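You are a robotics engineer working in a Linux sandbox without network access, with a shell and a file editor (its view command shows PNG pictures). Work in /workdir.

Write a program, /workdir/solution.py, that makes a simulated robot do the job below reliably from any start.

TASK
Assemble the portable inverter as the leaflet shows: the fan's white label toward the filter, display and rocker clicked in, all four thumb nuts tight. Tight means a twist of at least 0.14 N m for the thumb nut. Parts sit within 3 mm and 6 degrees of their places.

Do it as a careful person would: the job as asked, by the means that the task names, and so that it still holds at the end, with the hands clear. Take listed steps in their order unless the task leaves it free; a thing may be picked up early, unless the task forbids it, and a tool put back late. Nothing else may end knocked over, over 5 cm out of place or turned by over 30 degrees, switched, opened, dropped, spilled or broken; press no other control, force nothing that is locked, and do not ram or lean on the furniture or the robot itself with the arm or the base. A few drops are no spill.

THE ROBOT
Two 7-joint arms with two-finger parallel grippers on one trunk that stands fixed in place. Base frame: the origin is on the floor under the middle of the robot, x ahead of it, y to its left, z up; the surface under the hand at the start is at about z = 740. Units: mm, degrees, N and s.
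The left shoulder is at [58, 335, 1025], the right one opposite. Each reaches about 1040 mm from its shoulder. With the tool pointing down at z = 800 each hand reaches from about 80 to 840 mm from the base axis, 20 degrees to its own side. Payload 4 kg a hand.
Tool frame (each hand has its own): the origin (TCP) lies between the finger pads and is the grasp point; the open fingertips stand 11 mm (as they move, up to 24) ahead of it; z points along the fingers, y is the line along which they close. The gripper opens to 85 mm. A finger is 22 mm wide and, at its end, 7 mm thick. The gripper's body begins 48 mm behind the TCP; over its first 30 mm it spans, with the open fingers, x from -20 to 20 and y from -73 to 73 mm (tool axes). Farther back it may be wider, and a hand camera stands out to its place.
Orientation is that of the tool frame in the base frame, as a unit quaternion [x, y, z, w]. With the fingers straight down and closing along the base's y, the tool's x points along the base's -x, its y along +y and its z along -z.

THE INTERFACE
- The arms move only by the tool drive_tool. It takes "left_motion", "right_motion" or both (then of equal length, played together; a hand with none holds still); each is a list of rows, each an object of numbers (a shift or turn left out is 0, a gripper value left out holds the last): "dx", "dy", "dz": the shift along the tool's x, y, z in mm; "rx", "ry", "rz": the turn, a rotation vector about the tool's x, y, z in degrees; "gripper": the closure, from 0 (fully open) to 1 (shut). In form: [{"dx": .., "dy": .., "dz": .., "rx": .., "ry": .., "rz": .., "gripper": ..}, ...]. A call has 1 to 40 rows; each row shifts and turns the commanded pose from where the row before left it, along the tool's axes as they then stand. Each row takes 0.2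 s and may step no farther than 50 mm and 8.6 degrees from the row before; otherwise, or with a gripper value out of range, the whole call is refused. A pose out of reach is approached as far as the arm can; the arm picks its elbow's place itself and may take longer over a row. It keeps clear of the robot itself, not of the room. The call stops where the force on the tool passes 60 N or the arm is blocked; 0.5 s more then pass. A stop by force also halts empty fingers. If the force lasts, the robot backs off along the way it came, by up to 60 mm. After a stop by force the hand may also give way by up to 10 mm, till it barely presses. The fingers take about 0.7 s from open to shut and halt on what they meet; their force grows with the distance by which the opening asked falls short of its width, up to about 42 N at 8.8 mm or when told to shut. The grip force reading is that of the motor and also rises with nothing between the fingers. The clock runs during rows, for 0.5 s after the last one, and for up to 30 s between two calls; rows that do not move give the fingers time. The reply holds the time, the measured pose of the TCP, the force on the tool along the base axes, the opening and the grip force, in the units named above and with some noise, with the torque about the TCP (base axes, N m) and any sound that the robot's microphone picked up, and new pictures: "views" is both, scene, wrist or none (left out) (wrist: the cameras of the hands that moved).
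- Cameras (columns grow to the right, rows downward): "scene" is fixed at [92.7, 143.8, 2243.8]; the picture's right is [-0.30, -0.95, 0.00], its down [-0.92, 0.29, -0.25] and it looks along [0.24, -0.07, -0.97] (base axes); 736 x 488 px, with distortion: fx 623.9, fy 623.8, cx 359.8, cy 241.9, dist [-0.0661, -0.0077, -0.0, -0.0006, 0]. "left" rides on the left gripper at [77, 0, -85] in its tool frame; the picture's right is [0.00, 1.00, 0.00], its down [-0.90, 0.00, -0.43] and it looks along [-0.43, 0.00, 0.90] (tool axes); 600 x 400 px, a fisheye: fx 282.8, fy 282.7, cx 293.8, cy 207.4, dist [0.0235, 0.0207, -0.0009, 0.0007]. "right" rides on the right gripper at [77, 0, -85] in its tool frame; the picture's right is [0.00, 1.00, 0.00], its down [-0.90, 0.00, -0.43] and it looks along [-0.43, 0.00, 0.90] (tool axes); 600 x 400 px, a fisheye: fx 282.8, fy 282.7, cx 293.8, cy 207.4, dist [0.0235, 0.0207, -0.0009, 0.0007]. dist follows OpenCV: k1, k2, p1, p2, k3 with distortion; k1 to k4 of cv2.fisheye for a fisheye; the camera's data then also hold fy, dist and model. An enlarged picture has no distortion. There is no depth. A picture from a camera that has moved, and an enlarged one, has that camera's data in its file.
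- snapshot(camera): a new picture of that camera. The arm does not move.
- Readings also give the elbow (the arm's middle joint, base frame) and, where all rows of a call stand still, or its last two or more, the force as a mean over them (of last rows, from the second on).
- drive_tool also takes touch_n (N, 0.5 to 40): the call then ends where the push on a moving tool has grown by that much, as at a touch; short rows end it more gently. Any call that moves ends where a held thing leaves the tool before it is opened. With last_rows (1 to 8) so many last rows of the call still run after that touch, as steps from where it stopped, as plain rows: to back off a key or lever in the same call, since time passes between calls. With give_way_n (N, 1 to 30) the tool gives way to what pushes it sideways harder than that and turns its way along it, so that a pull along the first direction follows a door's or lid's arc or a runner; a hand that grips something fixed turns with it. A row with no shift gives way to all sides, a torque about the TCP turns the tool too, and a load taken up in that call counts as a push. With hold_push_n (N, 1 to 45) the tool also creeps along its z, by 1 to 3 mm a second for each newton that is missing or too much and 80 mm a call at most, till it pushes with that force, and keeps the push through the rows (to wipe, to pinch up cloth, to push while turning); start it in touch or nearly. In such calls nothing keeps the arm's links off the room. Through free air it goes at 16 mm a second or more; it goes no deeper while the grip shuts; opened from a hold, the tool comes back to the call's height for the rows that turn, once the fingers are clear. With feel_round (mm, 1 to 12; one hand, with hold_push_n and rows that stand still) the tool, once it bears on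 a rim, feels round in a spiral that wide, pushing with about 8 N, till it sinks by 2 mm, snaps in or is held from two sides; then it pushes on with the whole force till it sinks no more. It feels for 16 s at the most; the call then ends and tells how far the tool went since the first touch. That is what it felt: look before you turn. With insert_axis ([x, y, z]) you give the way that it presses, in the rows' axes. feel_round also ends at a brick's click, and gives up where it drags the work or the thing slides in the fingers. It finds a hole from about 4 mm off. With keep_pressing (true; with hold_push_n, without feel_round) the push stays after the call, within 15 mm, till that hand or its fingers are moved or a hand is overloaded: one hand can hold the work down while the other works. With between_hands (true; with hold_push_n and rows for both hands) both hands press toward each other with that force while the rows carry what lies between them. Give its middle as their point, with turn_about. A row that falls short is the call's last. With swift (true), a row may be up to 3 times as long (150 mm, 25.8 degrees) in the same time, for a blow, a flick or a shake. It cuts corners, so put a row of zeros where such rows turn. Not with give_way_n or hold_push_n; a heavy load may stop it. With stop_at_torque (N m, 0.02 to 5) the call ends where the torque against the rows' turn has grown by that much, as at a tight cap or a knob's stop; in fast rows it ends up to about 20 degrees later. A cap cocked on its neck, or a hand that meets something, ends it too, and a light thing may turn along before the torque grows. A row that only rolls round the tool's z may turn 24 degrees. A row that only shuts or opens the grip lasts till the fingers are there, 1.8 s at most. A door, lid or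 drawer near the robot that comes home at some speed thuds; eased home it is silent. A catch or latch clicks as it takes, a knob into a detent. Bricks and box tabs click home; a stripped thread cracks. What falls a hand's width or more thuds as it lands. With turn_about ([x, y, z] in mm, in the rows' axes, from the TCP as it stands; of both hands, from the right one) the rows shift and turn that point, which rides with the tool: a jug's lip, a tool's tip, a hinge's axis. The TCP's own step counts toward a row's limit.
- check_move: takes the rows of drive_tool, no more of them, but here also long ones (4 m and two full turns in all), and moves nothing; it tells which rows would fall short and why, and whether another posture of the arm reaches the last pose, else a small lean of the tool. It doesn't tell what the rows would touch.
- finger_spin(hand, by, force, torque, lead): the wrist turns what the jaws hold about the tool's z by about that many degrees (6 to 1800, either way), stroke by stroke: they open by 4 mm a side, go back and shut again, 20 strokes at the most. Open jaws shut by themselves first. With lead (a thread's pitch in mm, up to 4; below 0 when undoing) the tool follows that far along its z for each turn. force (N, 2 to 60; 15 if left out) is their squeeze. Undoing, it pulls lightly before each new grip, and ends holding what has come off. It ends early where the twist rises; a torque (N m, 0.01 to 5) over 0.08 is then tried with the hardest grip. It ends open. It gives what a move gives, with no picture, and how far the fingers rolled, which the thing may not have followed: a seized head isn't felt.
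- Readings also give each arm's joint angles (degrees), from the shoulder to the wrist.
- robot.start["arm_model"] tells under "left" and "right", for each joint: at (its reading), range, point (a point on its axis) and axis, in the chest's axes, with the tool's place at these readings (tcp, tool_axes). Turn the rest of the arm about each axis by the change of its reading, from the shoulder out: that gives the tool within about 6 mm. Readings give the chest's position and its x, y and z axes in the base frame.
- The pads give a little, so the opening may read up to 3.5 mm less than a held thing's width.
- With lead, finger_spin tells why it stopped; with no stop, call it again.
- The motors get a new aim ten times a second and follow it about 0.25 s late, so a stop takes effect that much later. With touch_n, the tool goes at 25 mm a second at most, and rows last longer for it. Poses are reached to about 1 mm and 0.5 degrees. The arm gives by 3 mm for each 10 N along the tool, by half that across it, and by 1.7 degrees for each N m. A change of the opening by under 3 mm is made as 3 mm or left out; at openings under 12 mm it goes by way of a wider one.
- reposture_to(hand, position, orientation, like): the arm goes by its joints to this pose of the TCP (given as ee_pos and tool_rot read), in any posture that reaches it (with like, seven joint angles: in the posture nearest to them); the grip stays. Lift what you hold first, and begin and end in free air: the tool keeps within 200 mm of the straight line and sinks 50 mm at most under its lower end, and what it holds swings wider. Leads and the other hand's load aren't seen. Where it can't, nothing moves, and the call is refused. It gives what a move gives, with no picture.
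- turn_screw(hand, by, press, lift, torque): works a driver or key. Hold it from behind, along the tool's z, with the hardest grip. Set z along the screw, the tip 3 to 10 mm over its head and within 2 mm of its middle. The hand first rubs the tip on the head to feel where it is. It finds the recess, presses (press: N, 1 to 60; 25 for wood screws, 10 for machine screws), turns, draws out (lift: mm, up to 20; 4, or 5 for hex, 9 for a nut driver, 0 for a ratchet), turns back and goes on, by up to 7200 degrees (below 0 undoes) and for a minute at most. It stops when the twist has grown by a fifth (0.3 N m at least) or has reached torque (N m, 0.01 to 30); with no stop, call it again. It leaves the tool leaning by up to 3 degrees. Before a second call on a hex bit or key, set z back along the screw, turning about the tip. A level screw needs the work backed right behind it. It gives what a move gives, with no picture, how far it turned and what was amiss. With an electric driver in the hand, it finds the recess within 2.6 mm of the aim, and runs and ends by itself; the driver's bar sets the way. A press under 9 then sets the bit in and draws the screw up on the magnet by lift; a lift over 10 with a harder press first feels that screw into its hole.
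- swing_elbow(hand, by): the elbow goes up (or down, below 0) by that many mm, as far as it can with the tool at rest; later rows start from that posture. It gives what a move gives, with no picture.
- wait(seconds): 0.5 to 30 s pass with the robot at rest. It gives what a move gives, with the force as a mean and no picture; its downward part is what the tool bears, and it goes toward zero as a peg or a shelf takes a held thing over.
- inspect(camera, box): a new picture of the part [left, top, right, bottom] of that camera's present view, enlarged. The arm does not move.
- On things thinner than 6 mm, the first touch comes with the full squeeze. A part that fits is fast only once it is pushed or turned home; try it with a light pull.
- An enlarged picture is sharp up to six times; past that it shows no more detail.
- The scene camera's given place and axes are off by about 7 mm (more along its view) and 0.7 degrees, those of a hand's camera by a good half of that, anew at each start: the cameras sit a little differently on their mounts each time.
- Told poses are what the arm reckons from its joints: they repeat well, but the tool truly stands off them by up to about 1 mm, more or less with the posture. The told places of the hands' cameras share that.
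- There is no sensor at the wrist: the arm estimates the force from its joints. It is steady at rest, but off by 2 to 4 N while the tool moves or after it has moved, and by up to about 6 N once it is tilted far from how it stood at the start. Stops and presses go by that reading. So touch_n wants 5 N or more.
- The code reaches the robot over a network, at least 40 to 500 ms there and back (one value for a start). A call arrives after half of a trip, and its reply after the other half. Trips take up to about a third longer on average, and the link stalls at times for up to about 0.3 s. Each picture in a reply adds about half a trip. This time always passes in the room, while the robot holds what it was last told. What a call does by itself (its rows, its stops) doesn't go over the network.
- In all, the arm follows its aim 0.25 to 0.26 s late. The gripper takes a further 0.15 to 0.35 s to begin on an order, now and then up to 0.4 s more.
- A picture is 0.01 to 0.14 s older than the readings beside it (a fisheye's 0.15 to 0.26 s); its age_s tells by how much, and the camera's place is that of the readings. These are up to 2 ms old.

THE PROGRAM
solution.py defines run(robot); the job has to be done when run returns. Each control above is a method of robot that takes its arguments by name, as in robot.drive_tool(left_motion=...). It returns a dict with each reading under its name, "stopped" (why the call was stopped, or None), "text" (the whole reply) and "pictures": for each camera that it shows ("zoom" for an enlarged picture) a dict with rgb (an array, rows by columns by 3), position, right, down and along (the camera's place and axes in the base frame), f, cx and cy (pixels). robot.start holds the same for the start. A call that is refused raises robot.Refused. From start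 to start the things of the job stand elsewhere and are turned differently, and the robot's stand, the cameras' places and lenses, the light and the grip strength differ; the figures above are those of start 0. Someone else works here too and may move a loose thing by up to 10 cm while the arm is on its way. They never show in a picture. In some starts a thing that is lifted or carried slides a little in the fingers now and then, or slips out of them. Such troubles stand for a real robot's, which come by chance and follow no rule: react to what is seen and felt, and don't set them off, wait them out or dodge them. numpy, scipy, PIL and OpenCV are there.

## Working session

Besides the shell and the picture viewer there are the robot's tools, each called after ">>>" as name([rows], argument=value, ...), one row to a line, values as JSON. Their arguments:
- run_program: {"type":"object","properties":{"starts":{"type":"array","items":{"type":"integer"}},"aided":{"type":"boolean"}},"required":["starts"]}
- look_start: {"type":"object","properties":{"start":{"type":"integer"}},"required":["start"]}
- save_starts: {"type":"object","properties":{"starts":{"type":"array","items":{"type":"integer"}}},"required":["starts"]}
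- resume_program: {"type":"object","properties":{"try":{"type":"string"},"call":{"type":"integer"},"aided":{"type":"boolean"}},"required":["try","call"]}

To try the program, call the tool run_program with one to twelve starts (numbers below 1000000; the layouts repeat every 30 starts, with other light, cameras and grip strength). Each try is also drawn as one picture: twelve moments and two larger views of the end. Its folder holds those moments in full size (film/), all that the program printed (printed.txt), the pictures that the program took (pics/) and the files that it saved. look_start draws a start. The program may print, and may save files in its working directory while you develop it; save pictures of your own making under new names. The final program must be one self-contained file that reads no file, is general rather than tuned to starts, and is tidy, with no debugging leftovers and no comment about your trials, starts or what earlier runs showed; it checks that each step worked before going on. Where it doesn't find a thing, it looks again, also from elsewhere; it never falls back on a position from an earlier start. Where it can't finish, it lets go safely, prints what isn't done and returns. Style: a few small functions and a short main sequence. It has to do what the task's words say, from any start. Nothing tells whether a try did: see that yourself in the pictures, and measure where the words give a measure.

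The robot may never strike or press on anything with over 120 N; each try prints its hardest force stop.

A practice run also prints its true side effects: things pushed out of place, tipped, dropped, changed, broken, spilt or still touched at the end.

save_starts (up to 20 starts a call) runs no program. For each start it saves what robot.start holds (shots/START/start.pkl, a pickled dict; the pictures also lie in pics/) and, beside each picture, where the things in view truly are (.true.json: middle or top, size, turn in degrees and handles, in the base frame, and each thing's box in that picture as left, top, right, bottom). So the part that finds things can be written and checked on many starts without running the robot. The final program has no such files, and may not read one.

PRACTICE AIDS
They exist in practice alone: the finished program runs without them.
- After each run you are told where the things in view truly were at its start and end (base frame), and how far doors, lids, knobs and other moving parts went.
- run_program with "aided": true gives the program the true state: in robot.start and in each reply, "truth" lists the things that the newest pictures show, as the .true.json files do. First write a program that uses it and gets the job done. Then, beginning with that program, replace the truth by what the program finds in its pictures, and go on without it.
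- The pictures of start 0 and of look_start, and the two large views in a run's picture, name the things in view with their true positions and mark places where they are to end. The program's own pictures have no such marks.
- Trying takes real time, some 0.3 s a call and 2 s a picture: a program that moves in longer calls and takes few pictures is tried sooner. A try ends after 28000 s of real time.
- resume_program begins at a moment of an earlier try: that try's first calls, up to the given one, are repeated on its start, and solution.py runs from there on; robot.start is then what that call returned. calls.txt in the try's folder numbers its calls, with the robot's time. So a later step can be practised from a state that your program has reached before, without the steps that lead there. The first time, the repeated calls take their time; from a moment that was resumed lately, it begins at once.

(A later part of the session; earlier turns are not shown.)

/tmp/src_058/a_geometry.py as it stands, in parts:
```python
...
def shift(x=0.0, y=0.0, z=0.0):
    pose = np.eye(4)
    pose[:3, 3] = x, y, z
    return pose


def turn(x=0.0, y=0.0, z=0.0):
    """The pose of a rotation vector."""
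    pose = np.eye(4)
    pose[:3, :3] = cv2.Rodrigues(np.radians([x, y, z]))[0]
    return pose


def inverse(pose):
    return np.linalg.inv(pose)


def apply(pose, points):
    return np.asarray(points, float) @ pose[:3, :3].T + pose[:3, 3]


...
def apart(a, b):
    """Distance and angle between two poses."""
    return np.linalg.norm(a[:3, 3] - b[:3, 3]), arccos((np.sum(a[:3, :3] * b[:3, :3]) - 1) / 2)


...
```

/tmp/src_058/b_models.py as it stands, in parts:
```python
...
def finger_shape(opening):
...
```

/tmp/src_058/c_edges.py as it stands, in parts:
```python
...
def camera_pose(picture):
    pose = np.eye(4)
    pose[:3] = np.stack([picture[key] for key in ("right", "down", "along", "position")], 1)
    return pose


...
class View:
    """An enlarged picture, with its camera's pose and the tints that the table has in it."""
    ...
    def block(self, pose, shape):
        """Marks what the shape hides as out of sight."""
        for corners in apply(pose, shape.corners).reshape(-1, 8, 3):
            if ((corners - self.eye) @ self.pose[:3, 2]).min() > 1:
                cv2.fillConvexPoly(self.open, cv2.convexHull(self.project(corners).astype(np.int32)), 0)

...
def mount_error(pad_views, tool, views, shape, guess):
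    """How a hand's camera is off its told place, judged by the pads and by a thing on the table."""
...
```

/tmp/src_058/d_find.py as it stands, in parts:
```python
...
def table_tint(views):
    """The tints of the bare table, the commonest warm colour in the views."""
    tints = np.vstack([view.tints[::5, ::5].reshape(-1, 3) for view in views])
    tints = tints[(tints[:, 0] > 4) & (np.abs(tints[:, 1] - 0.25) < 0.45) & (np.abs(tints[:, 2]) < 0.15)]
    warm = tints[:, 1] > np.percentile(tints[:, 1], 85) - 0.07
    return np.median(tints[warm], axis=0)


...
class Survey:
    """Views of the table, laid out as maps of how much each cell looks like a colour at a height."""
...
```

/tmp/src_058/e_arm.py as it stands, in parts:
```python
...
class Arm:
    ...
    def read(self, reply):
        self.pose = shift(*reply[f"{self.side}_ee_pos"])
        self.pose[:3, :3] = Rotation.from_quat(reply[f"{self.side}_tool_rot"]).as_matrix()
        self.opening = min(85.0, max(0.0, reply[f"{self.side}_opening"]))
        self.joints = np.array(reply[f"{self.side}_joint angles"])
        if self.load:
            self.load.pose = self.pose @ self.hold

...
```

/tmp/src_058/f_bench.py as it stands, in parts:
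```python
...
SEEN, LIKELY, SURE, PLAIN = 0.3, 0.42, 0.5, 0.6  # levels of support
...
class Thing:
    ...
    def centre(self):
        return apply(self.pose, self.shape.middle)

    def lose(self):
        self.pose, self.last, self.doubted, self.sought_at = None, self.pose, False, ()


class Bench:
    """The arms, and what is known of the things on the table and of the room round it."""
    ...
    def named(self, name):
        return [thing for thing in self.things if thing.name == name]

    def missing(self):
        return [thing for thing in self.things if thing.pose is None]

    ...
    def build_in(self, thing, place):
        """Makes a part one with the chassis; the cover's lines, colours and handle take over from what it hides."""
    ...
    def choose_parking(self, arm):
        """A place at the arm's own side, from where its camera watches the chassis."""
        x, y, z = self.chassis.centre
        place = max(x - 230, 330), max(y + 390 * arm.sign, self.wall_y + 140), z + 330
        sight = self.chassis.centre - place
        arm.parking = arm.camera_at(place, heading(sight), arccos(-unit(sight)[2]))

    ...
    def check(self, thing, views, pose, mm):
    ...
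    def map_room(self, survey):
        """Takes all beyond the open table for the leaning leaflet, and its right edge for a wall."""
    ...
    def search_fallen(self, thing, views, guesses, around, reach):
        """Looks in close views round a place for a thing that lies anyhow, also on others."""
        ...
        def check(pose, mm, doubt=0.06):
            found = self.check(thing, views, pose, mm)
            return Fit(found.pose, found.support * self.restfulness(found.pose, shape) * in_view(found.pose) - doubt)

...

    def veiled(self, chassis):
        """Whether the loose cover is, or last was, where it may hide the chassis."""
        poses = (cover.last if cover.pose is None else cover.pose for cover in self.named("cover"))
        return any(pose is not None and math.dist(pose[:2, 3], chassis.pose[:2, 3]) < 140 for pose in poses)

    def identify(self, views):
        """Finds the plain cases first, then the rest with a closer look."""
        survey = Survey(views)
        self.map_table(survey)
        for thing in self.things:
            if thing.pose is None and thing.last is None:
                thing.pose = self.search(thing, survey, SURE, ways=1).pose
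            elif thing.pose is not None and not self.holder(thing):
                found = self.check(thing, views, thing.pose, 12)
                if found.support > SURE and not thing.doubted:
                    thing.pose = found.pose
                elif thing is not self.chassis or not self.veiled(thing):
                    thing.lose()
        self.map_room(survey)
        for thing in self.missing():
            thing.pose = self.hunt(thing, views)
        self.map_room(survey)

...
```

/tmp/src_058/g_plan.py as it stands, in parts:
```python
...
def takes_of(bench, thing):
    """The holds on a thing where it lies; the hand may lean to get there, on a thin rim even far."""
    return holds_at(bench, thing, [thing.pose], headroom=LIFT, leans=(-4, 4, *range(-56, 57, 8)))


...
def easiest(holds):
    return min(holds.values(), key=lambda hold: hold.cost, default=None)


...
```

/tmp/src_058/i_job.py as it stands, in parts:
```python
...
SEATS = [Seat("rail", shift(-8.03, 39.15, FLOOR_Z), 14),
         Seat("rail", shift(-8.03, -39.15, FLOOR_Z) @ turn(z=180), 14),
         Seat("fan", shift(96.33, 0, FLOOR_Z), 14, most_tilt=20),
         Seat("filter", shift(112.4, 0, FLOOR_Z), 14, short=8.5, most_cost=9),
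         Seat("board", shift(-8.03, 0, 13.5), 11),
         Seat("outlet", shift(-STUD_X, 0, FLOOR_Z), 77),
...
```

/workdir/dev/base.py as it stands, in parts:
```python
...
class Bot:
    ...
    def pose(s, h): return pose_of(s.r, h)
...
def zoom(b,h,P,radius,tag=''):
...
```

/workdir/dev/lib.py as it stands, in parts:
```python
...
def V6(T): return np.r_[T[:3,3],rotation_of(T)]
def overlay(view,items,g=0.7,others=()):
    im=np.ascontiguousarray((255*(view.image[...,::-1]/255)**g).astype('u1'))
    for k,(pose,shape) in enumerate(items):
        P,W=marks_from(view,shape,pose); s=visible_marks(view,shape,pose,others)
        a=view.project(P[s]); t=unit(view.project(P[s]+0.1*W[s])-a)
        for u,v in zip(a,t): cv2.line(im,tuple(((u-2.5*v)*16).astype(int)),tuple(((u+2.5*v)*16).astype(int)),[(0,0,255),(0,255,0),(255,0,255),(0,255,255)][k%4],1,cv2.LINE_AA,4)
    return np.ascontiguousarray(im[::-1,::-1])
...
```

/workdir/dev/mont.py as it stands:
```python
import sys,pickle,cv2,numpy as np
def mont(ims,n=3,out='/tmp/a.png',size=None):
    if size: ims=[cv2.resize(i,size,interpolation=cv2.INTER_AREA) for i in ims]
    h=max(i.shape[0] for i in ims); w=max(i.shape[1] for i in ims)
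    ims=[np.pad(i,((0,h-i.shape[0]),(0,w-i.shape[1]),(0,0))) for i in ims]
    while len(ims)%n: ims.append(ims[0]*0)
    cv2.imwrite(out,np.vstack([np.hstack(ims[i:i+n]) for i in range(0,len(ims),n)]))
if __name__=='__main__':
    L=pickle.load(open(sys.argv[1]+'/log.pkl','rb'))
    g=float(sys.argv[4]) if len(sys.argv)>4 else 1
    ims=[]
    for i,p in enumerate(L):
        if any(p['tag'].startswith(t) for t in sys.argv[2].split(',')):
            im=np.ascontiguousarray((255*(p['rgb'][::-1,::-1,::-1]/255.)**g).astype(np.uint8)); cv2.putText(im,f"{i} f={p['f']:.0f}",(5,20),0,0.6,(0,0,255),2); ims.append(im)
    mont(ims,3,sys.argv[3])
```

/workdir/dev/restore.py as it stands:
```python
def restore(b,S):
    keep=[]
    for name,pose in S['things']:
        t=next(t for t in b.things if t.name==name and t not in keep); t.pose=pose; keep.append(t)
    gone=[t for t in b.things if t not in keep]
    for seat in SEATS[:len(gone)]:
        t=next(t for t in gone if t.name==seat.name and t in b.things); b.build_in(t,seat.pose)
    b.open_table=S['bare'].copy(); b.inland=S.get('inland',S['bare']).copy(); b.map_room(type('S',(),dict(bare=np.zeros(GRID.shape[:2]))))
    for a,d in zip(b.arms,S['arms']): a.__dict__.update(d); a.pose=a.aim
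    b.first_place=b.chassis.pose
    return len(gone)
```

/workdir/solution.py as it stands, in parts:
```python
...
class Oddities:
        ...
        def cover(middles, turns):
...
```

View /workdir/runs/058_start446/film.png

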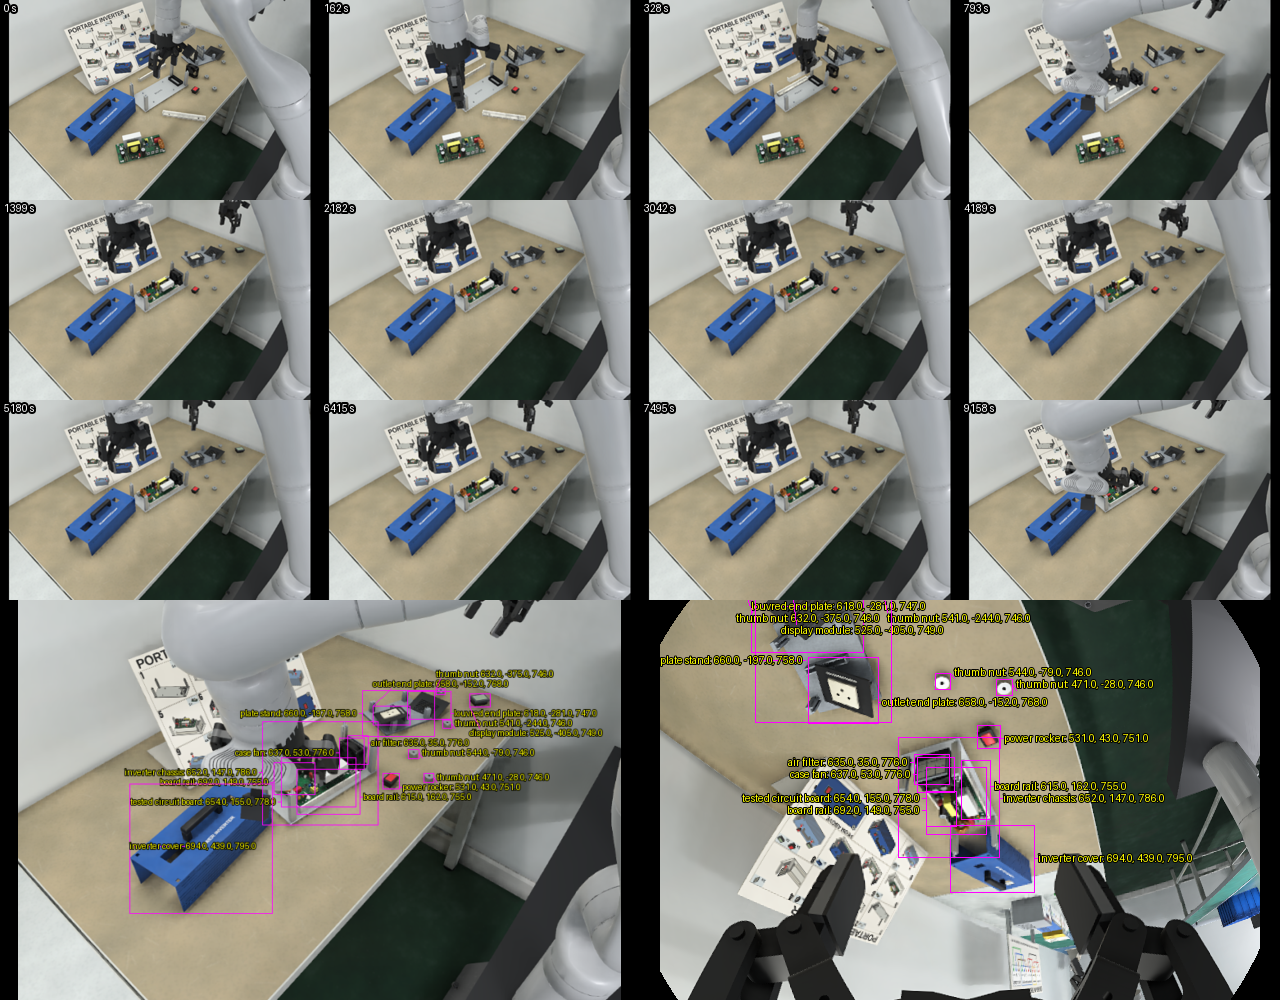

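```bash
cd /workdir && cat src/d_find.py; cat dev/lib.py | head -70
```

```text
# ---------------------------------------------------------------- finding things

ANY = (-9, 9)
NEUTRAL = ((-0.5, -0.12), (-0.12, 0.01))
COLOURS = {  # ranges of the three tints, less those of the table
    "table": ((-0.75, 0.45), (-0.09, 0.13), (-0.045, 0.045)),
    "pale": ((-0.55, 9), (-0.5, -0.1), (-0.12, 0.0)),
    "grey": ((-0.55, 0.3), (-0.5, -0.22), (-0.12, 0.0)),
    "dull": ((-9, 0.15), *NEUTRAL),
    "mesh": ((-9, 0.6), *NEUTRAL),
    "dark": ((-9, -0.35), (-0.55, -0.05), (-0.14, 0.04)),
    "shade": ((-9, -0.15), ANY, ANY),
    "black": ((-9, -0.7), ANY, ANY),
    "label": ((-0.6, 9), ANY, ANY),
    "blue": (ANY, (-9, -0.6), ANY),
    "mint": ((-0.4, 9), (-0.36, -0.12), (-0.015, 0.16)),
    "green": (ANY, (-0.9, 0.0), (0.04, 9)),
    "yellow": (ANY, (0.25, 9), (0.08, 9)),
    "red": (ANY, (0.0, 9), (-9, -0.16)),
}
CELL = 3.0
GRID = np.stack(np.meshgrid(np.arange(200, 1000, CELL), np.arange(-720, 780, CELL), indexing="ij"), -1)


def looks(view, colour, pixels):
    """From 0 to 1, how well these pixels match a colour."""
    tints = sample(view.tints, pixels) - view.table_tint
    low, high = np.float32(COLOURS[colour]).T
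    low[0] -= view.shade
    inside = np.clip(0.5 + np.minimum(tints - low, high - tints) / np.float32([0.25, 0.06, 0.03]), 0, 1)
    return inside[..., 0] * inside[..., 1] * inside[..., 2]


def table_tint(views):
    """The tints of the bare table, the commonest warm colour in the views."""
    tints = np.vstack([view.tints[::5, ::5].reshape(-1, 3) for view in views])
    tints = tints[(tints[:, 0] > 4) & (np.abs(tints[:, 1] - 0.25) < 0.45) & (np.abs(tints[:, 2]) < 0.15)]
    warm = tints[:, 1] > np.percentile(tints[:, 1], 85) - 0.07
    return np.median(tints[warm], axis=0)


def first_hits(shape, pose, starts, ends):
    """For rays that meet the shape: which rays, where, and on what colour."""
    shares = entries(apply(inverse(pose), starts), apply(inverse(pose), ends), shape.boxes)
    hit = np.isfinite(shares.min(1))
    points = (starts + (ends - starts) * np.where(hit, shares.min(1), 0)[:, None])[hit]
    return hit, points, np.array(shape.colours)[shares.argmin(1)[hit]]


def near_side(view, shape, pose, others):
    """Points on the shape's side toward the view, their colours, and which of them are in sight."""
    steps = np.linspace(-shape.radius, shape.radius, 36)
    ends = apply(pose, shape.middle) + np.stack(np.meshgrid(steps, steps), -1).reshape(-1, 2) @ view.pose[:3, :2].T
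    _, points, colours = first_hits(shape, pose, view.eye, ends)
    return points, colours, view.sees(points, others)


def likeness(views, shape, pose, others=()):
    """From 0 to 1, how well the views show the shape's colours at this pose."""
    matches = {}
    for view in views:
        points, colours, seen = near_side(view, shape, pose, others)
        for colour in set(colours[seen]) - {""}:
            matches.setdefault(colour, []).extend(looks(view, colour, view.project(points[seen & (colours == colour)])))
    weights = [min(len(values), 15) * len(values) ** 0.25 for values in matches.values()]
    logs = [math.log(0.05 + 0.95 * np.mean(values)) for values in matches.values()]
    return math.exp(np.average(logs, weights=weights)) if matches else 0.0


def top_pattern(shape, rest):
    """Weighted (point, colour) samples of a lying shape and the table round it, as seen from above."""
    steps, pitch = np.linspace(-shape.radius - 9, shape.radius + 9, 90, retstep=True)
    plane = np.stack(np.meshgrid(steps, steps, TABLE_Z), -1).reshape(-1, 3)
    hit, points, colours = first_hits(shape, shape.lying(rest), plane + (0, 0, 300), plane)
    outside = ndimage.distance_transform_edt(~hit.reshape(90, 90)).ravel() * pitch
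    groups = {colour: points[colours == colour] for colour in sorted(set(colours) - {""})}
    shares = {colour: len(group) ** 0.3 for colour, group in groups.items()}
    groups["table"], shares["table"] = plane[(outside > 4) & (outside < 9)], 0.7 * sum(shares.values())
    pattern = []
    for colour, group in groups.items():
        chosen = np.random.default_rng(0).permutation(group)[:30]
        pattern += [(point, colour, shares[colour] / sum(shares.values()) / len(chosen)) for point in chosen]
    return pattern


class Survey:
    """Views of the table, laid out as maps of how much each cell looks like a colour at a height."""

    def __init__(self, views):
        self.views = views
        self.bare = self.layer("table", TABLE_Z)[0]

    def layer(self, colour, z):
        """The best and the mean match over the views that show each cell."""
        points = np.dstack([GRID, np.full(GRID.shape[:2], z)])
        best, total, count = np.zeros((3, *GRID.shape[:2]), np.float32)
        for view in self.views:
            pixels = view.project(points)
            seen = sample(view.open, pixels)
            match = seen * looks(view, colour, pixels)
            best, total, count = np.maximum(best, match), total + match, count + seen
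        return best, total / np.maximum(count, 1)

    def guesses(self, shape, rest, taken, barred, count=5):
        """The likeliest poses for the shape lying that way, outside the cells that are taken or barred."""
        border = int(shape.radius * 1.5 / CELL) + 6

        @functools.cache
        def layer(colour, z):
            match = self.bare if colour == "table" else sum(self.layer(colour, z)) / 2 * (1 - 0.7 * self.bare)
            return np.pad(np.where(taken, np.float32(0.6 * (colour == "table")), match * ~barred), border)

        pattern, (rows, columns) = top_pattern(shape, rest), self.bare.shape
        scores, yaws = np.zeros((2, rows, columns), np.float32)
        for yaw in np.linspace(0, 360, 4 * int(4 + shape.radius / 9), endpoint=False):
            score, turned = np.zeros_like(scores), turn(z=yaw)
            for point, colour, weight in pattern:
                i, j = np.rint(apply(turned, point)[:2] / CELL).astype(int) + border
                score += np.float32(weight) * layer(colour, 8 * round(point[2] / 8))[i:i + rows, j:j + columns]
            yaws[score > scores] = yaw
            scores = np.maximum(scores, score)
        scores[ndimage.maximum_filter(barred, 5)] = 0
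        for _ in range(count):
            peak = np.unravel_index(scores.argmax(), scores.shape)
            if scores[peak] > 0.5:
                yield shape.lying(rest, *GRID[peak], yaws[peak])
            scores[np.linalg.norm(GRID - GRID[peak], axis=2) < 20] = 0


def on_open_table(views, shape, pose, others):
    """From 0 to 1, how much of what is seen just round the shape is bare table."""
    centre, size, angle = cv2.minAreaRect(np.float32(apply(pose, shape.corners)[:, :2]))
    outline = np.insert(cv2.boxPoints((centre, np.add(size, 14).tolist(), angle)), 2, TABLE_Z, axis=1)
    points = np.linspace(outline, np.roll(outline, 1, 0), 10, endpoint=False).reshape(-1, 3)
    matches = [looks(view, "table", view.project(points[view.sees(points, [*others, (pose, shape)])]))
               for view in views]
    return np.mean(np.hstack([*matches, np.ones(8)]))


def best_views(views, shape, pose, count=3):
    """The views that show most of the shape, the nearer ones first."""
    corners = apply(pose, shape.corners)
    merits = [view.sees(corners).mean() ** 2 / math.dist(view.eye, corners.mean(0)) for view in views]
    return [views[i] for i in np.argsort(merits)[::-1][:count] if merits[i] > 0] or views[:1]


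def recognise(views, shape, pose, spans, others=()):
    """Fits the shape near a pose, either way round; the support also counts the colours on and round it."""
    views, fits = best_views(views, shape, pose), []
    about = [moved(pose, middle_of(shape, pose), (0, 0, 0, 0, 0, 180))] * (len(shape.symmetries) == 1)
    for guess in (pose, *([pose @ twin for twin in shape.twins] or about)):
        found = fit(views, shape, guess, spans, others)
        shown = max(near_side(view, shape, found.pose, others)[2].mean() for view in views)
        setting = min(1.0, 4 * shown, 0.25 + on_open_table(views, shape, found.pose, others))
        fits.append(Fit(found.pose, found.support * likeness(views, shape, found.pose, others) * setting))
    best = max(fits)
    if shape.round and best.pose[2, 2] * pose[2, 2] < -0.5:  # only a sharp look tells which way up it stands
        return Fit(best.pose @ shape.twins[0], best.support)
    return best


def footprint(pairs, grown=0):
    """The cells under these (pose, shape) pairs."""
    cells = np.zeros(GRID.shape[:2], np.uint8)
    for pose, shape in pairs:
        corners = (apply(pose, shape.corners)[:, :2] - GRID[0, 0]) / CELL
        cv2.fillConvexPoly(cells, cv2.convexHull(np.rint(corners[:, ::-1]).astype(np.int32)), 1)
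    return ndimage.maximum_filter(cells, 2 * round(grown / CELL) + 1) > 0


def at_cells(cells, points):
    return sample(np.float32(cells), (points[:, 1::-1] - GRID[0, 0, ::-1]) / CELL)


def oddness(view, shape, others, ground):
    """Quarter-size maps: from 1 where the shape's colours show unexplained to -1 where it can't be; and depth."""
    pixels = np.stack(np.meshgrid(*(np.arange(0, size, 4) for size in view.open.shape[::-1])), -1)
    rays = np.insert((pixels - view.centre) / view.focal, 2, 1, axis=2).reshape(-1, 3) @ view.pose[:3, :3].T
    ends = view.eye + rays * (TABLE_Z - view.eye[2]) / np.minimum(rays[:, 2:], -0.01)
    match = {colour: looks(view, colour, pixels).ravel() for colour in COLOURS} | {"": np.ones(len(ends))}
    known, depth = 1 - at_cells(ground, ends), np.linalg.norm(ends - view.eye, axis=1)
    for pose, other in others:
        hit, points, colours = first_hits(other, pose, view.eye, ends)
        depth[hit] = np.minimum(depth[hit], np.linalg.norm(points - view.eye, axis=1))
        for colour in set(colours):
            which = np.flatnonzero(hit)[colours == colour]
            known[which] = np.maximum(known[which], match[colour][which])
    main = {colour for box, colour in zip(shape.boxes, shape.colours) if np.median(box[1] - box[0]) > 8}
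    alike = np.max([match[colour] for colour in main], axis=0) * (1 - match["table"])
    known, alike, depth = np.float32([known, alike, depth]).reshape(3, *pixels.shape[:2])
    known = ndimage.maximum_filter(known, 3)
    return alike * (1 - known) - (1 - alike) * (1 - 0.4 * known), depth


class Oddities:
    """What views show that may be a missing shape, however it has fallen."""

    def __init__(self, views, shape, others, inland):
        ground = ndimage.binary_erosion(inland, iterations=2)
        self.shape, self.maps = shape, {view: oddness(view, shape, others, ground) for view in views}
        self.inland = ndimage.binary_erosion(ground, iterations=5)
        self.vacant = self.inland & ~footprint(others)

    def at(self, view, points):
        """Whether a view shows these points, and how odd they look in it."""
        (odd, depth), pixels = self.maps[view], view.project(points)
        shown = sample(view.open, pixels) * (np.linalg.norm(points - view.eye, axis=-1) < sample(depth, pixels / 4) + 3)
        return np.array([shown, shown * sample(odd, pixels / 4)])

    def spots(self, count, around, reach):
        """The likeliest (score, place) of its middle; table near by that no view shows counts a little."""
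        points = np.array([np.insert(GRID, 2, TABLE_Z + z, axis=2) for z in range(6, 120, 12)])
        near = np.exp(-0.5 * (np.linalg.norm(GRID - around[:2], axis=2) / reach) ** 2)
        seen, total = sum(self.at(view, points) for view in self.maps)
        total[0] += 0.2 * self.vacant
        blur = np.median(np.ptp(self.shape.corners, 0)) / 5 / CELL
        scores = ndimage.gaussian_filter(np.maximum(total / (seen + 1), 0) * self.inland, (0, blur, blur)) * near
        for _ in range(count):
            spot = points[np.unravel_index(scores.argmax(), scores.shape)]
            if scores.max() > 0.1:
                yield scores.max(), spot
            scores[:, np.linalg.norm(GRID - spot[:2], axis=2) < self.shape.radius + 30] = 0

    def poses(self, spot, count=20):
        """Different poses near a spot at which its outline covers most of what is odd."""
        random, hull = np.random.default_rng(0), spatial.ConvexHull(self.shape.corners - self.shape.middle)
        triangles = hull.points[hull.simplices]
        areas = np.cumsum(np.linalg.norm(np.cross(*np.diff(triangles, axis=1).transpose(1, 0, 2)), axis=1))
        chosen = np.searchsorted(areas / areas[-1], np.linspace(0, 1, 160))
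        points = np.einsum("ij,ijk->ik", random.dirichlet((1, 1, 1), 160), triangles[chosen])

        def cover(middles, turns):
            back = turns.inv().as_matrix()
            placed, normals = points @ back + middles[:, None], hull.equations[chosen, :3] @ back
            covers = -np.maximum(TABLE_Z - placed[..., 2], 0).sum(1)
            for view in self.maps:
                sights = (view.eye - middles) / math.dist(view.eye, spot)
                sizes = np.einsum("ijk,ik->ij", normals, sights / np.linalg.norm(sights, axis=1, keepdims=True) ** 3)
                covers += (self.at(view, placed)[1] * np.maximum(sizes, 0)).sum(1)
            return covers

        middles, turns = np.tile(spot, (3000, 1)), Rotation.random(3000, 0)
        best = np.argsort(-cover(middles, turns))[:150]
        for size in np.geomspace(0.25, 0.03, 14):
            nudges = random.normal(size=(2, 150, 20, 3)) * size * (np.arange(20) > 0)[:, None]
            turns = Rotation.from_rotvec(nudges[0].reshape(-1, 3)) * turns[np.repeat(best, 20)]
            steps = nudges[1].reshape(-1, 3) * (np.ptp(hull.points, 0) + self.shape.radius / 2) / 3
            middles = np.repeat(middles[best], 20, 0) + turns.apply(steps)
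            covers = cover(middles, turns)
            best = covers.reshape(150, 20).argmax(1) + 20 * np.arange(150)
        ranked = (shift(*middles[i]) @ turn(*turns[i].as_rotvec(degrees=True)) for i in best[np.argsort(-covers[best])])
        return self.shape.distinct(pose @ shift(*-self.shape.middle) for pose in ranked)[:count]


import sys,glob,pickle,time,os,json
sys.path.insert(0,'/workdir/dev')
exec(compile(''.join(open(f).read() for f in sorted(glob.glob('/workdir/src/*.py'))),'/workdir/solution.py','exec'))
from mont import mont
from reach import truth
np.set_printoptions(precision=2,suppress=True,linewidth=200)
def P6(x): return shift(*x[:3])@turn(*x[3:])
def V6(T): return np.r_[T[:3,3],rotation_of(T)]
def overlay(view,items,g=0.7,others=()):
    im=np.ascontiguousarray((255*(view.image[...,::-1]/255)**g).astype('u1'))
    for k,(pose,shape) in enumerate(items):
        P,W=marks_from(view,shape,pose); s=visible_marks(view,shape,pose,others)
        a=view.project(P[s]); t=unit(view.project(P[s]+0.1*W[s])-a)
        for u,v in zip(a,t): cv2.line(im,tuple(((u-2.5*v)*16).astype(int)),tuple(((u+2.5*v)*16).astype(int)),[(0,0,255),(0,255,0),(255,0,255),(0,255,255)][k%4],1,cv2.LINE_AA,4)
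    return np.ascontiguousarray(im[::-1,::-1])
NAMES={'inverter chassis':'chassis','board rail':'rail','tested circuit board':'board','case fan':'fan','air filter':'filter','louvred end plate':'louvre','outlet end plate':'outlet','inverter cover':'cover','thumb nut':'nut','display module':'display','power rocker':'rocker','plate stand':'stand'}
from shots import start as shot_start
def unpickle(f):
    f=open(f,'rb'); out=[]
    while True:
        try: out.append(pickle.load(f))
        except EOFError: return out
def rundir(r): return glob.glob(f'/workdir/runs/{r}')[0]
def load_views(r,want=None):
    d=rundir(r); M=unpickle(d+'/views.pkl'); F=sorted(glob.glob(d+'/pics/*zoom.png'),key=lambda f:int(os.path.basename(f).split('_')[0])); V={}
    tint={m['side']:m['tint'] for m in M if m['tint'] is not None}; err={m['side']:m['err'] for m in M}
    st=glob.glob(d+'/state_*.pkl')
    if st:
        for h,a in zip(('right','left'),pickle.load(open(st[0],'rb'))['arms']): tint[h]=a['table_tint']; err[h]=a['mount_error']
    for m,f in zip(M,F[-len(M):]):
        if want and not want(m): continue
        v=View(dict(rgb=cv2.imread(f)[...,::-1],f=m['f'],cx=m['c'][0],cy=m['c'][1]),m['pose']@inverse(m['err'])@err[m['side']],tint.get(m['side']))
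        if m['box'] not in PAD_BOXES: v.block(m['tool'],finger_shape(round(m['opening'])))
        v.m=m; V[m['n']]=v
    return V
def states(r): return sorted(int(f.split('_')[-1][:-4]) for f in glob.glob(rundir(r)+'/state_*.pkl'))
class FakeRobot: start=shot_start(0)
def load_bench(r,n=None):
    S=pickle.load(open(f'{rundir(r)}/state_{n or states(r)[0]}.pkl','rb')); b=Bench(FakeRobot); restore(b,S); return b
exec(open('/workdir/dev/restore.py').read())
exec(open('/workdir/dev/meas.py').read())
```

```bash
cd /workdir && export OMP_NUM_THREADS=1 OPENBLAS_NUM_THREADS=1
rm -f /tmp/a.png; (timeout 280 python dev/fanlook.py 058_start440:569,146,-95 058_start441:638,15,-107 058_start442:660,178,-91 058_start443:667,75,-99 058_start444:517,99,-91 058_start445:521,-20,-84 058_start447:573,35,84 058_start448:479,77,-92 058_start449:560,100,-80 >/tmp/fan.log 2>&1 &)
cat > dev/r446.py <<'E'
exec(open('/workdir/dev/lib.py').read())
R='/workdir/runs/058_start446'
F=sorted(glob.glob(R+'/pics/*zoom.png'),key=lambda f:int(os.path.basename(f).split('_')[0]))
N=[int(l.split()[0]) for l in open(R+'/calls.txt') if 'inspect' in l]; F=dict(zip(N,F))
b=Bench(FakeRobot); right,left=b.arms
def V(n,arm,fingers=False):
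    j=json.load(open(F[n][:-4]+'.json')); j['rgb']=cv2.imread(F[n])[...,::-1]
    v=View(j,camera_pose(j)@arm.mount_error,arm.table_tint); v.tool=camera_pose(j)@inverse(arm.mount); v.n=n
    if not fingers: v.block(v.tool,finger_shape(85))
    return v
C=shift(653,146,740)@turn(z=-99)
if not os.path.exists('/tmp/r446.pkl'):
    for arm,k in((left,0),(right,7)):
        arm.table_tint=table_tint([V(n,arm) for n in N[k:k+3]]); pads=[V(n,arm,True) for n in N[k+5:k+7]]
        arm.mount_error=mount_error(pads,pads[0].tool,[V(n,arm) for n in N[k+3:k+5]],b.chassis.shape,C)
    b.chassis.pose=C; b.hunt=lambda t,v:None
    b.identify([V(n,left) for n in N[:3]]+[V(n,right) for n in N[7:10]])
    pickle.dump(([(a.table_tint,a.mount_error) for a in b.arms],[t.pose for t in b.things],b.open_table,b.inland),open('/tmp/r446.pkl','wb'))
A,P,b.open_table,b.inland=pickle.load(open('/tmp/r446.pkl','rb'))
for a,(t,e) in zip(b.arms,A): a.table_tint,a.mount_error=t,e
for t,p in zip(b.things,P): t.pose=p
b.first_place=b.chassis.pose
for seat in SEATS[:5]: b.build_in(b.named(seat.name)[0],seat.pose)
stand,outlet=b.named('stand')[0],b.named('outlet')[0]; stand0=stand.pose
outlet.pose=shift(z=60)@outlet.pose; outlet.lose()
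wide=[V(n,left) for n in(494,497,500)]+[V(n,right) for n in(504,507,510)]
E
cat > /tmp/t1.py <<'E'
exec(open('/workdir/dev/r446.py').read())
print([V6(a.mount_error) for a in b.arms]); print([(t.name,None if t.pose is None else t.centre.round()) for t in b.things])
f=b.check(stand,wide,stand.pose,12); print('stand check',f.support,apart(f.pose,stand0))
b.hunt=lambda t,v:None; b.identify(wide); print('missing',[t.name for t in b.missing()])
ims=[cv2.resize(overlay(V(n,right),[]),(250,250)) for n in (516,521,526,532,537,548,564,580,585,590,596,612)]
cv2.imwrite('/tmp/d446.png',np.vstack([np.hstack(ims[:6]),np.hstack(ims[6:])]))
E
time timeout 250 python /tmp/t1.py 2>&1 | tail -12
```

```text
[array([-3.3 ,  1.35,  3.7 , -0.09,  0.1 , -0.2 ]), array([ 1.42,  0.22, -4.04,  0.17, -0.06,  0.04])]
[('chassis', array([657., 145., 786.])), ('cover', array([697., 440., 794.])), ('stand', array([ 662., -199.,  758.])), ('outlet', None), ('louvre', None), ('display', array([ 526., -406.,  750.])), ('rocker', array([534.,  41., 751.])), ('nut', array([ 633., -376.,  746.])), ('nut', array([ 541., -245.,  746.])), ('nut', array([472., -29., 746.])), ('nut', array([544., -80., 746.]))]
stand check 0.31176356428047375 (np.float64(0.32371433431346014), 0.19071836746084556)
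missing ['stand', 'outlet', 'louvre']
real	0m31.246s
user	0m29.840s
sys	0m0.351s
```

View /tmp/d446.png

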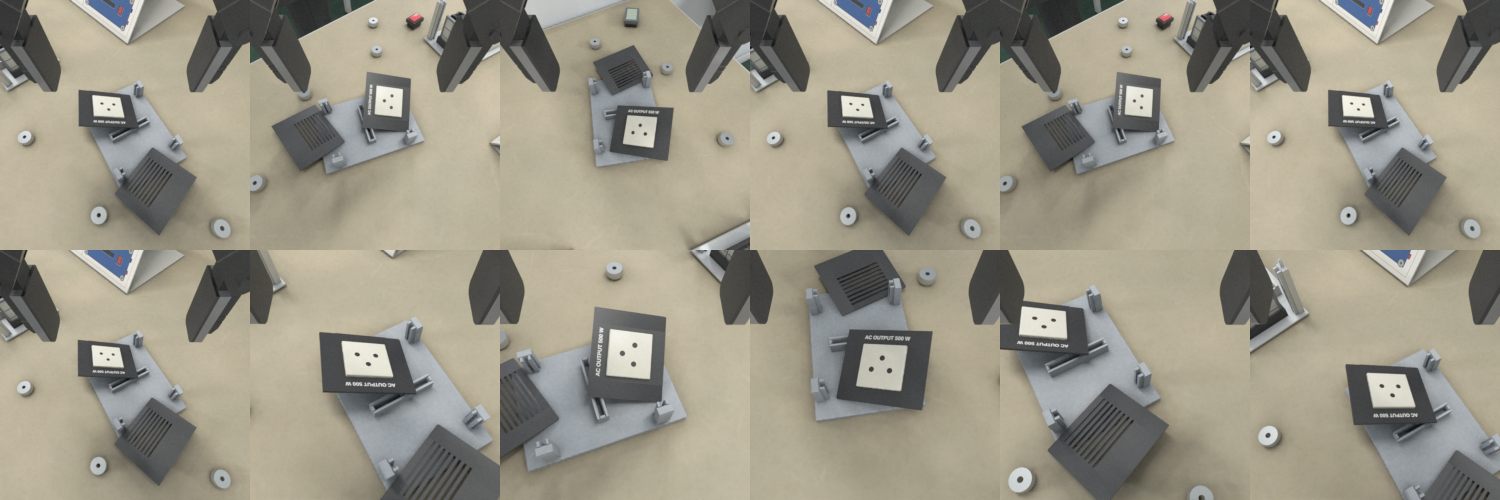

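```bash
cd /workdir && export OMP_NUM_THREADS=1 OPENBLAS_NUM_THREADS=1
cat > /tmp/t2.py <<'E'
exec(open('/workdir/dev/r446.py').read())
sharp=[V(n,right) for n in (580,585,590)]; spot=np.array([665,-150,775.])
for known in (False,True):
    stand.pose=stand0 if known else None
    f=b.search_fallen(outlet,sharp,(None,None),spot,outlet.shape.radius/2+35)
    print('stand known',known,round(f.support,2),apply(f.pose,outlet.shape.middle).round(1),f.pose[2,:3],flush=True)
outlet.pose=f.pose; b.map_room(Survey(wide))
for a in b.arms: b.choose_parking(a)
takes=takes_of(b,outlet); print('takes',len(takes),easiest(takes) and easiest(takes).cost)
print('stand check with the outlet known',b.check(stand,wide,stand.pose,12).support)
pickle.dump(f.pose,open('/tmp/o446.pkl','wb'))
E
time timeout 250 python /tmp/t2.py 2>&1 | tail -12; grep -n "def stand_shape" -A14 src/b_models.py
```

```text
stand known False 0.1 [ 664.8 -153.4  748.1] [-1.    0.03 -0.04]
stand known True 0.65 [ 659.2 -152.   767.6] [-0.92 -0.31  0.24]
takes 64 1.8201280815226197
stand check with the outlet known 0.4746604557184649
213:def stand_shape():
214-    shape = Shape(4)
215-    shape.box(span(80.1), span(55.9), (0, 7), "grey")
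216-    for a, b in itertools.product(SIDES, SIDES):
217-        shape.box(span(7, a * 55.1), (b * 46, b * 53.1), (7, 37))
218-        for c in SIDES:
219-            shape.solid((a * 55.1 + c * 1.6, a * 55.1 + c * 5), (b * 40.56, b * 46), (7, 37))
220-    shape.box(span(5.38), span(33.8), (7, 20.9))
221-    return shape
222-
223-
224-def tip_z(opening):
225-    """How far the fingertips stand ahead of the TCP."""
226-    return math.sqrt(57.5 ** 2 - (opening / 2 - 5.6) ** 2) - 33.2
227-
real	0m54.922s
user	0m53.745s
sys	0m0.654s
```

```bash
cd /workdir && export OMP_NUM_THREADS=1 OPENBLAS_NUM_THREADS=1 && python - <<'E'
p='src/f_bench.py'; s=open(p).read()
a=s.index('    def veiled(self'); b=s.index('    def identify(self')
s=s[:a]+'''    def veiled(self, thing, found):
        """Whether a poor fit may come of parts that lie on the stand, or of the loose cover over the chassis."""
        if thing is not self.chassis:
            return thing.name == "stand" and found.support > SEEN / 2 and max(apart(found.pose, thing.pose)) < 4
        poses = (cover.last if cover.pose is None else cover.pose for cover in self.named("cover"))
        return any(pose is not None and math.dist(pose[:2, 3], thing.pose[:2, 3]) < 140 for pose in poses)

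'''+s[b:]
old='elif thing is not self.chassis or not self.veiled(thing):'
assert s.count(old)==1
open(p,'w').write(s.replace(old,'elif not self.veiled(thing, found):'))
E
grep -n "veiled" src/*.py; awk 'length>120{print FILENAME": "FNR}' src/*.py
cat > /tmp/t3.py <<'E'
exec(open('/workdir/dev/r446.py').read())
b.hunt=lambda t,v:None; b.identify(wide); print('covered stand: missing',[t.name for t in b.missing()])
for d in ((30,20),(-60,10),(0,-25),(15,-90)):
    stand.pose=shift(*d)@stand0; f=b.check(stand,wide,stand.pose,12); print('stand believed off by',d,round(f.support,2),'kept' if b.veiled(stand,f) else 'sought anew')
E
timeout 200 python /tmp/t3.py 2>&1 | tail -6; ./build.sh final && cp solution.py /tmp/solution_059.py; cat /tmp/fan.log; ls -l /tmp/a.png
```

```text
src/f_bench.py:336:    def veiled(self, thing, found):
src/f_bench.py:354:                elif not self.veiled(thing, found):
covered stand: missing ['outlet', 'louvre']
stand believed off by (30, 20) 0.14 sought anew
stand believed off by (-60, 10) 0.07 sought anew
stand believed off by (0, -25) 0.15 sought anew
stand believed off by (15, -90) 0.07 sought anew
2268 solution.py
-rw-r--r-- 1 agent agent 1529824 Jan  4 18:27 /tmp/a.png
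```

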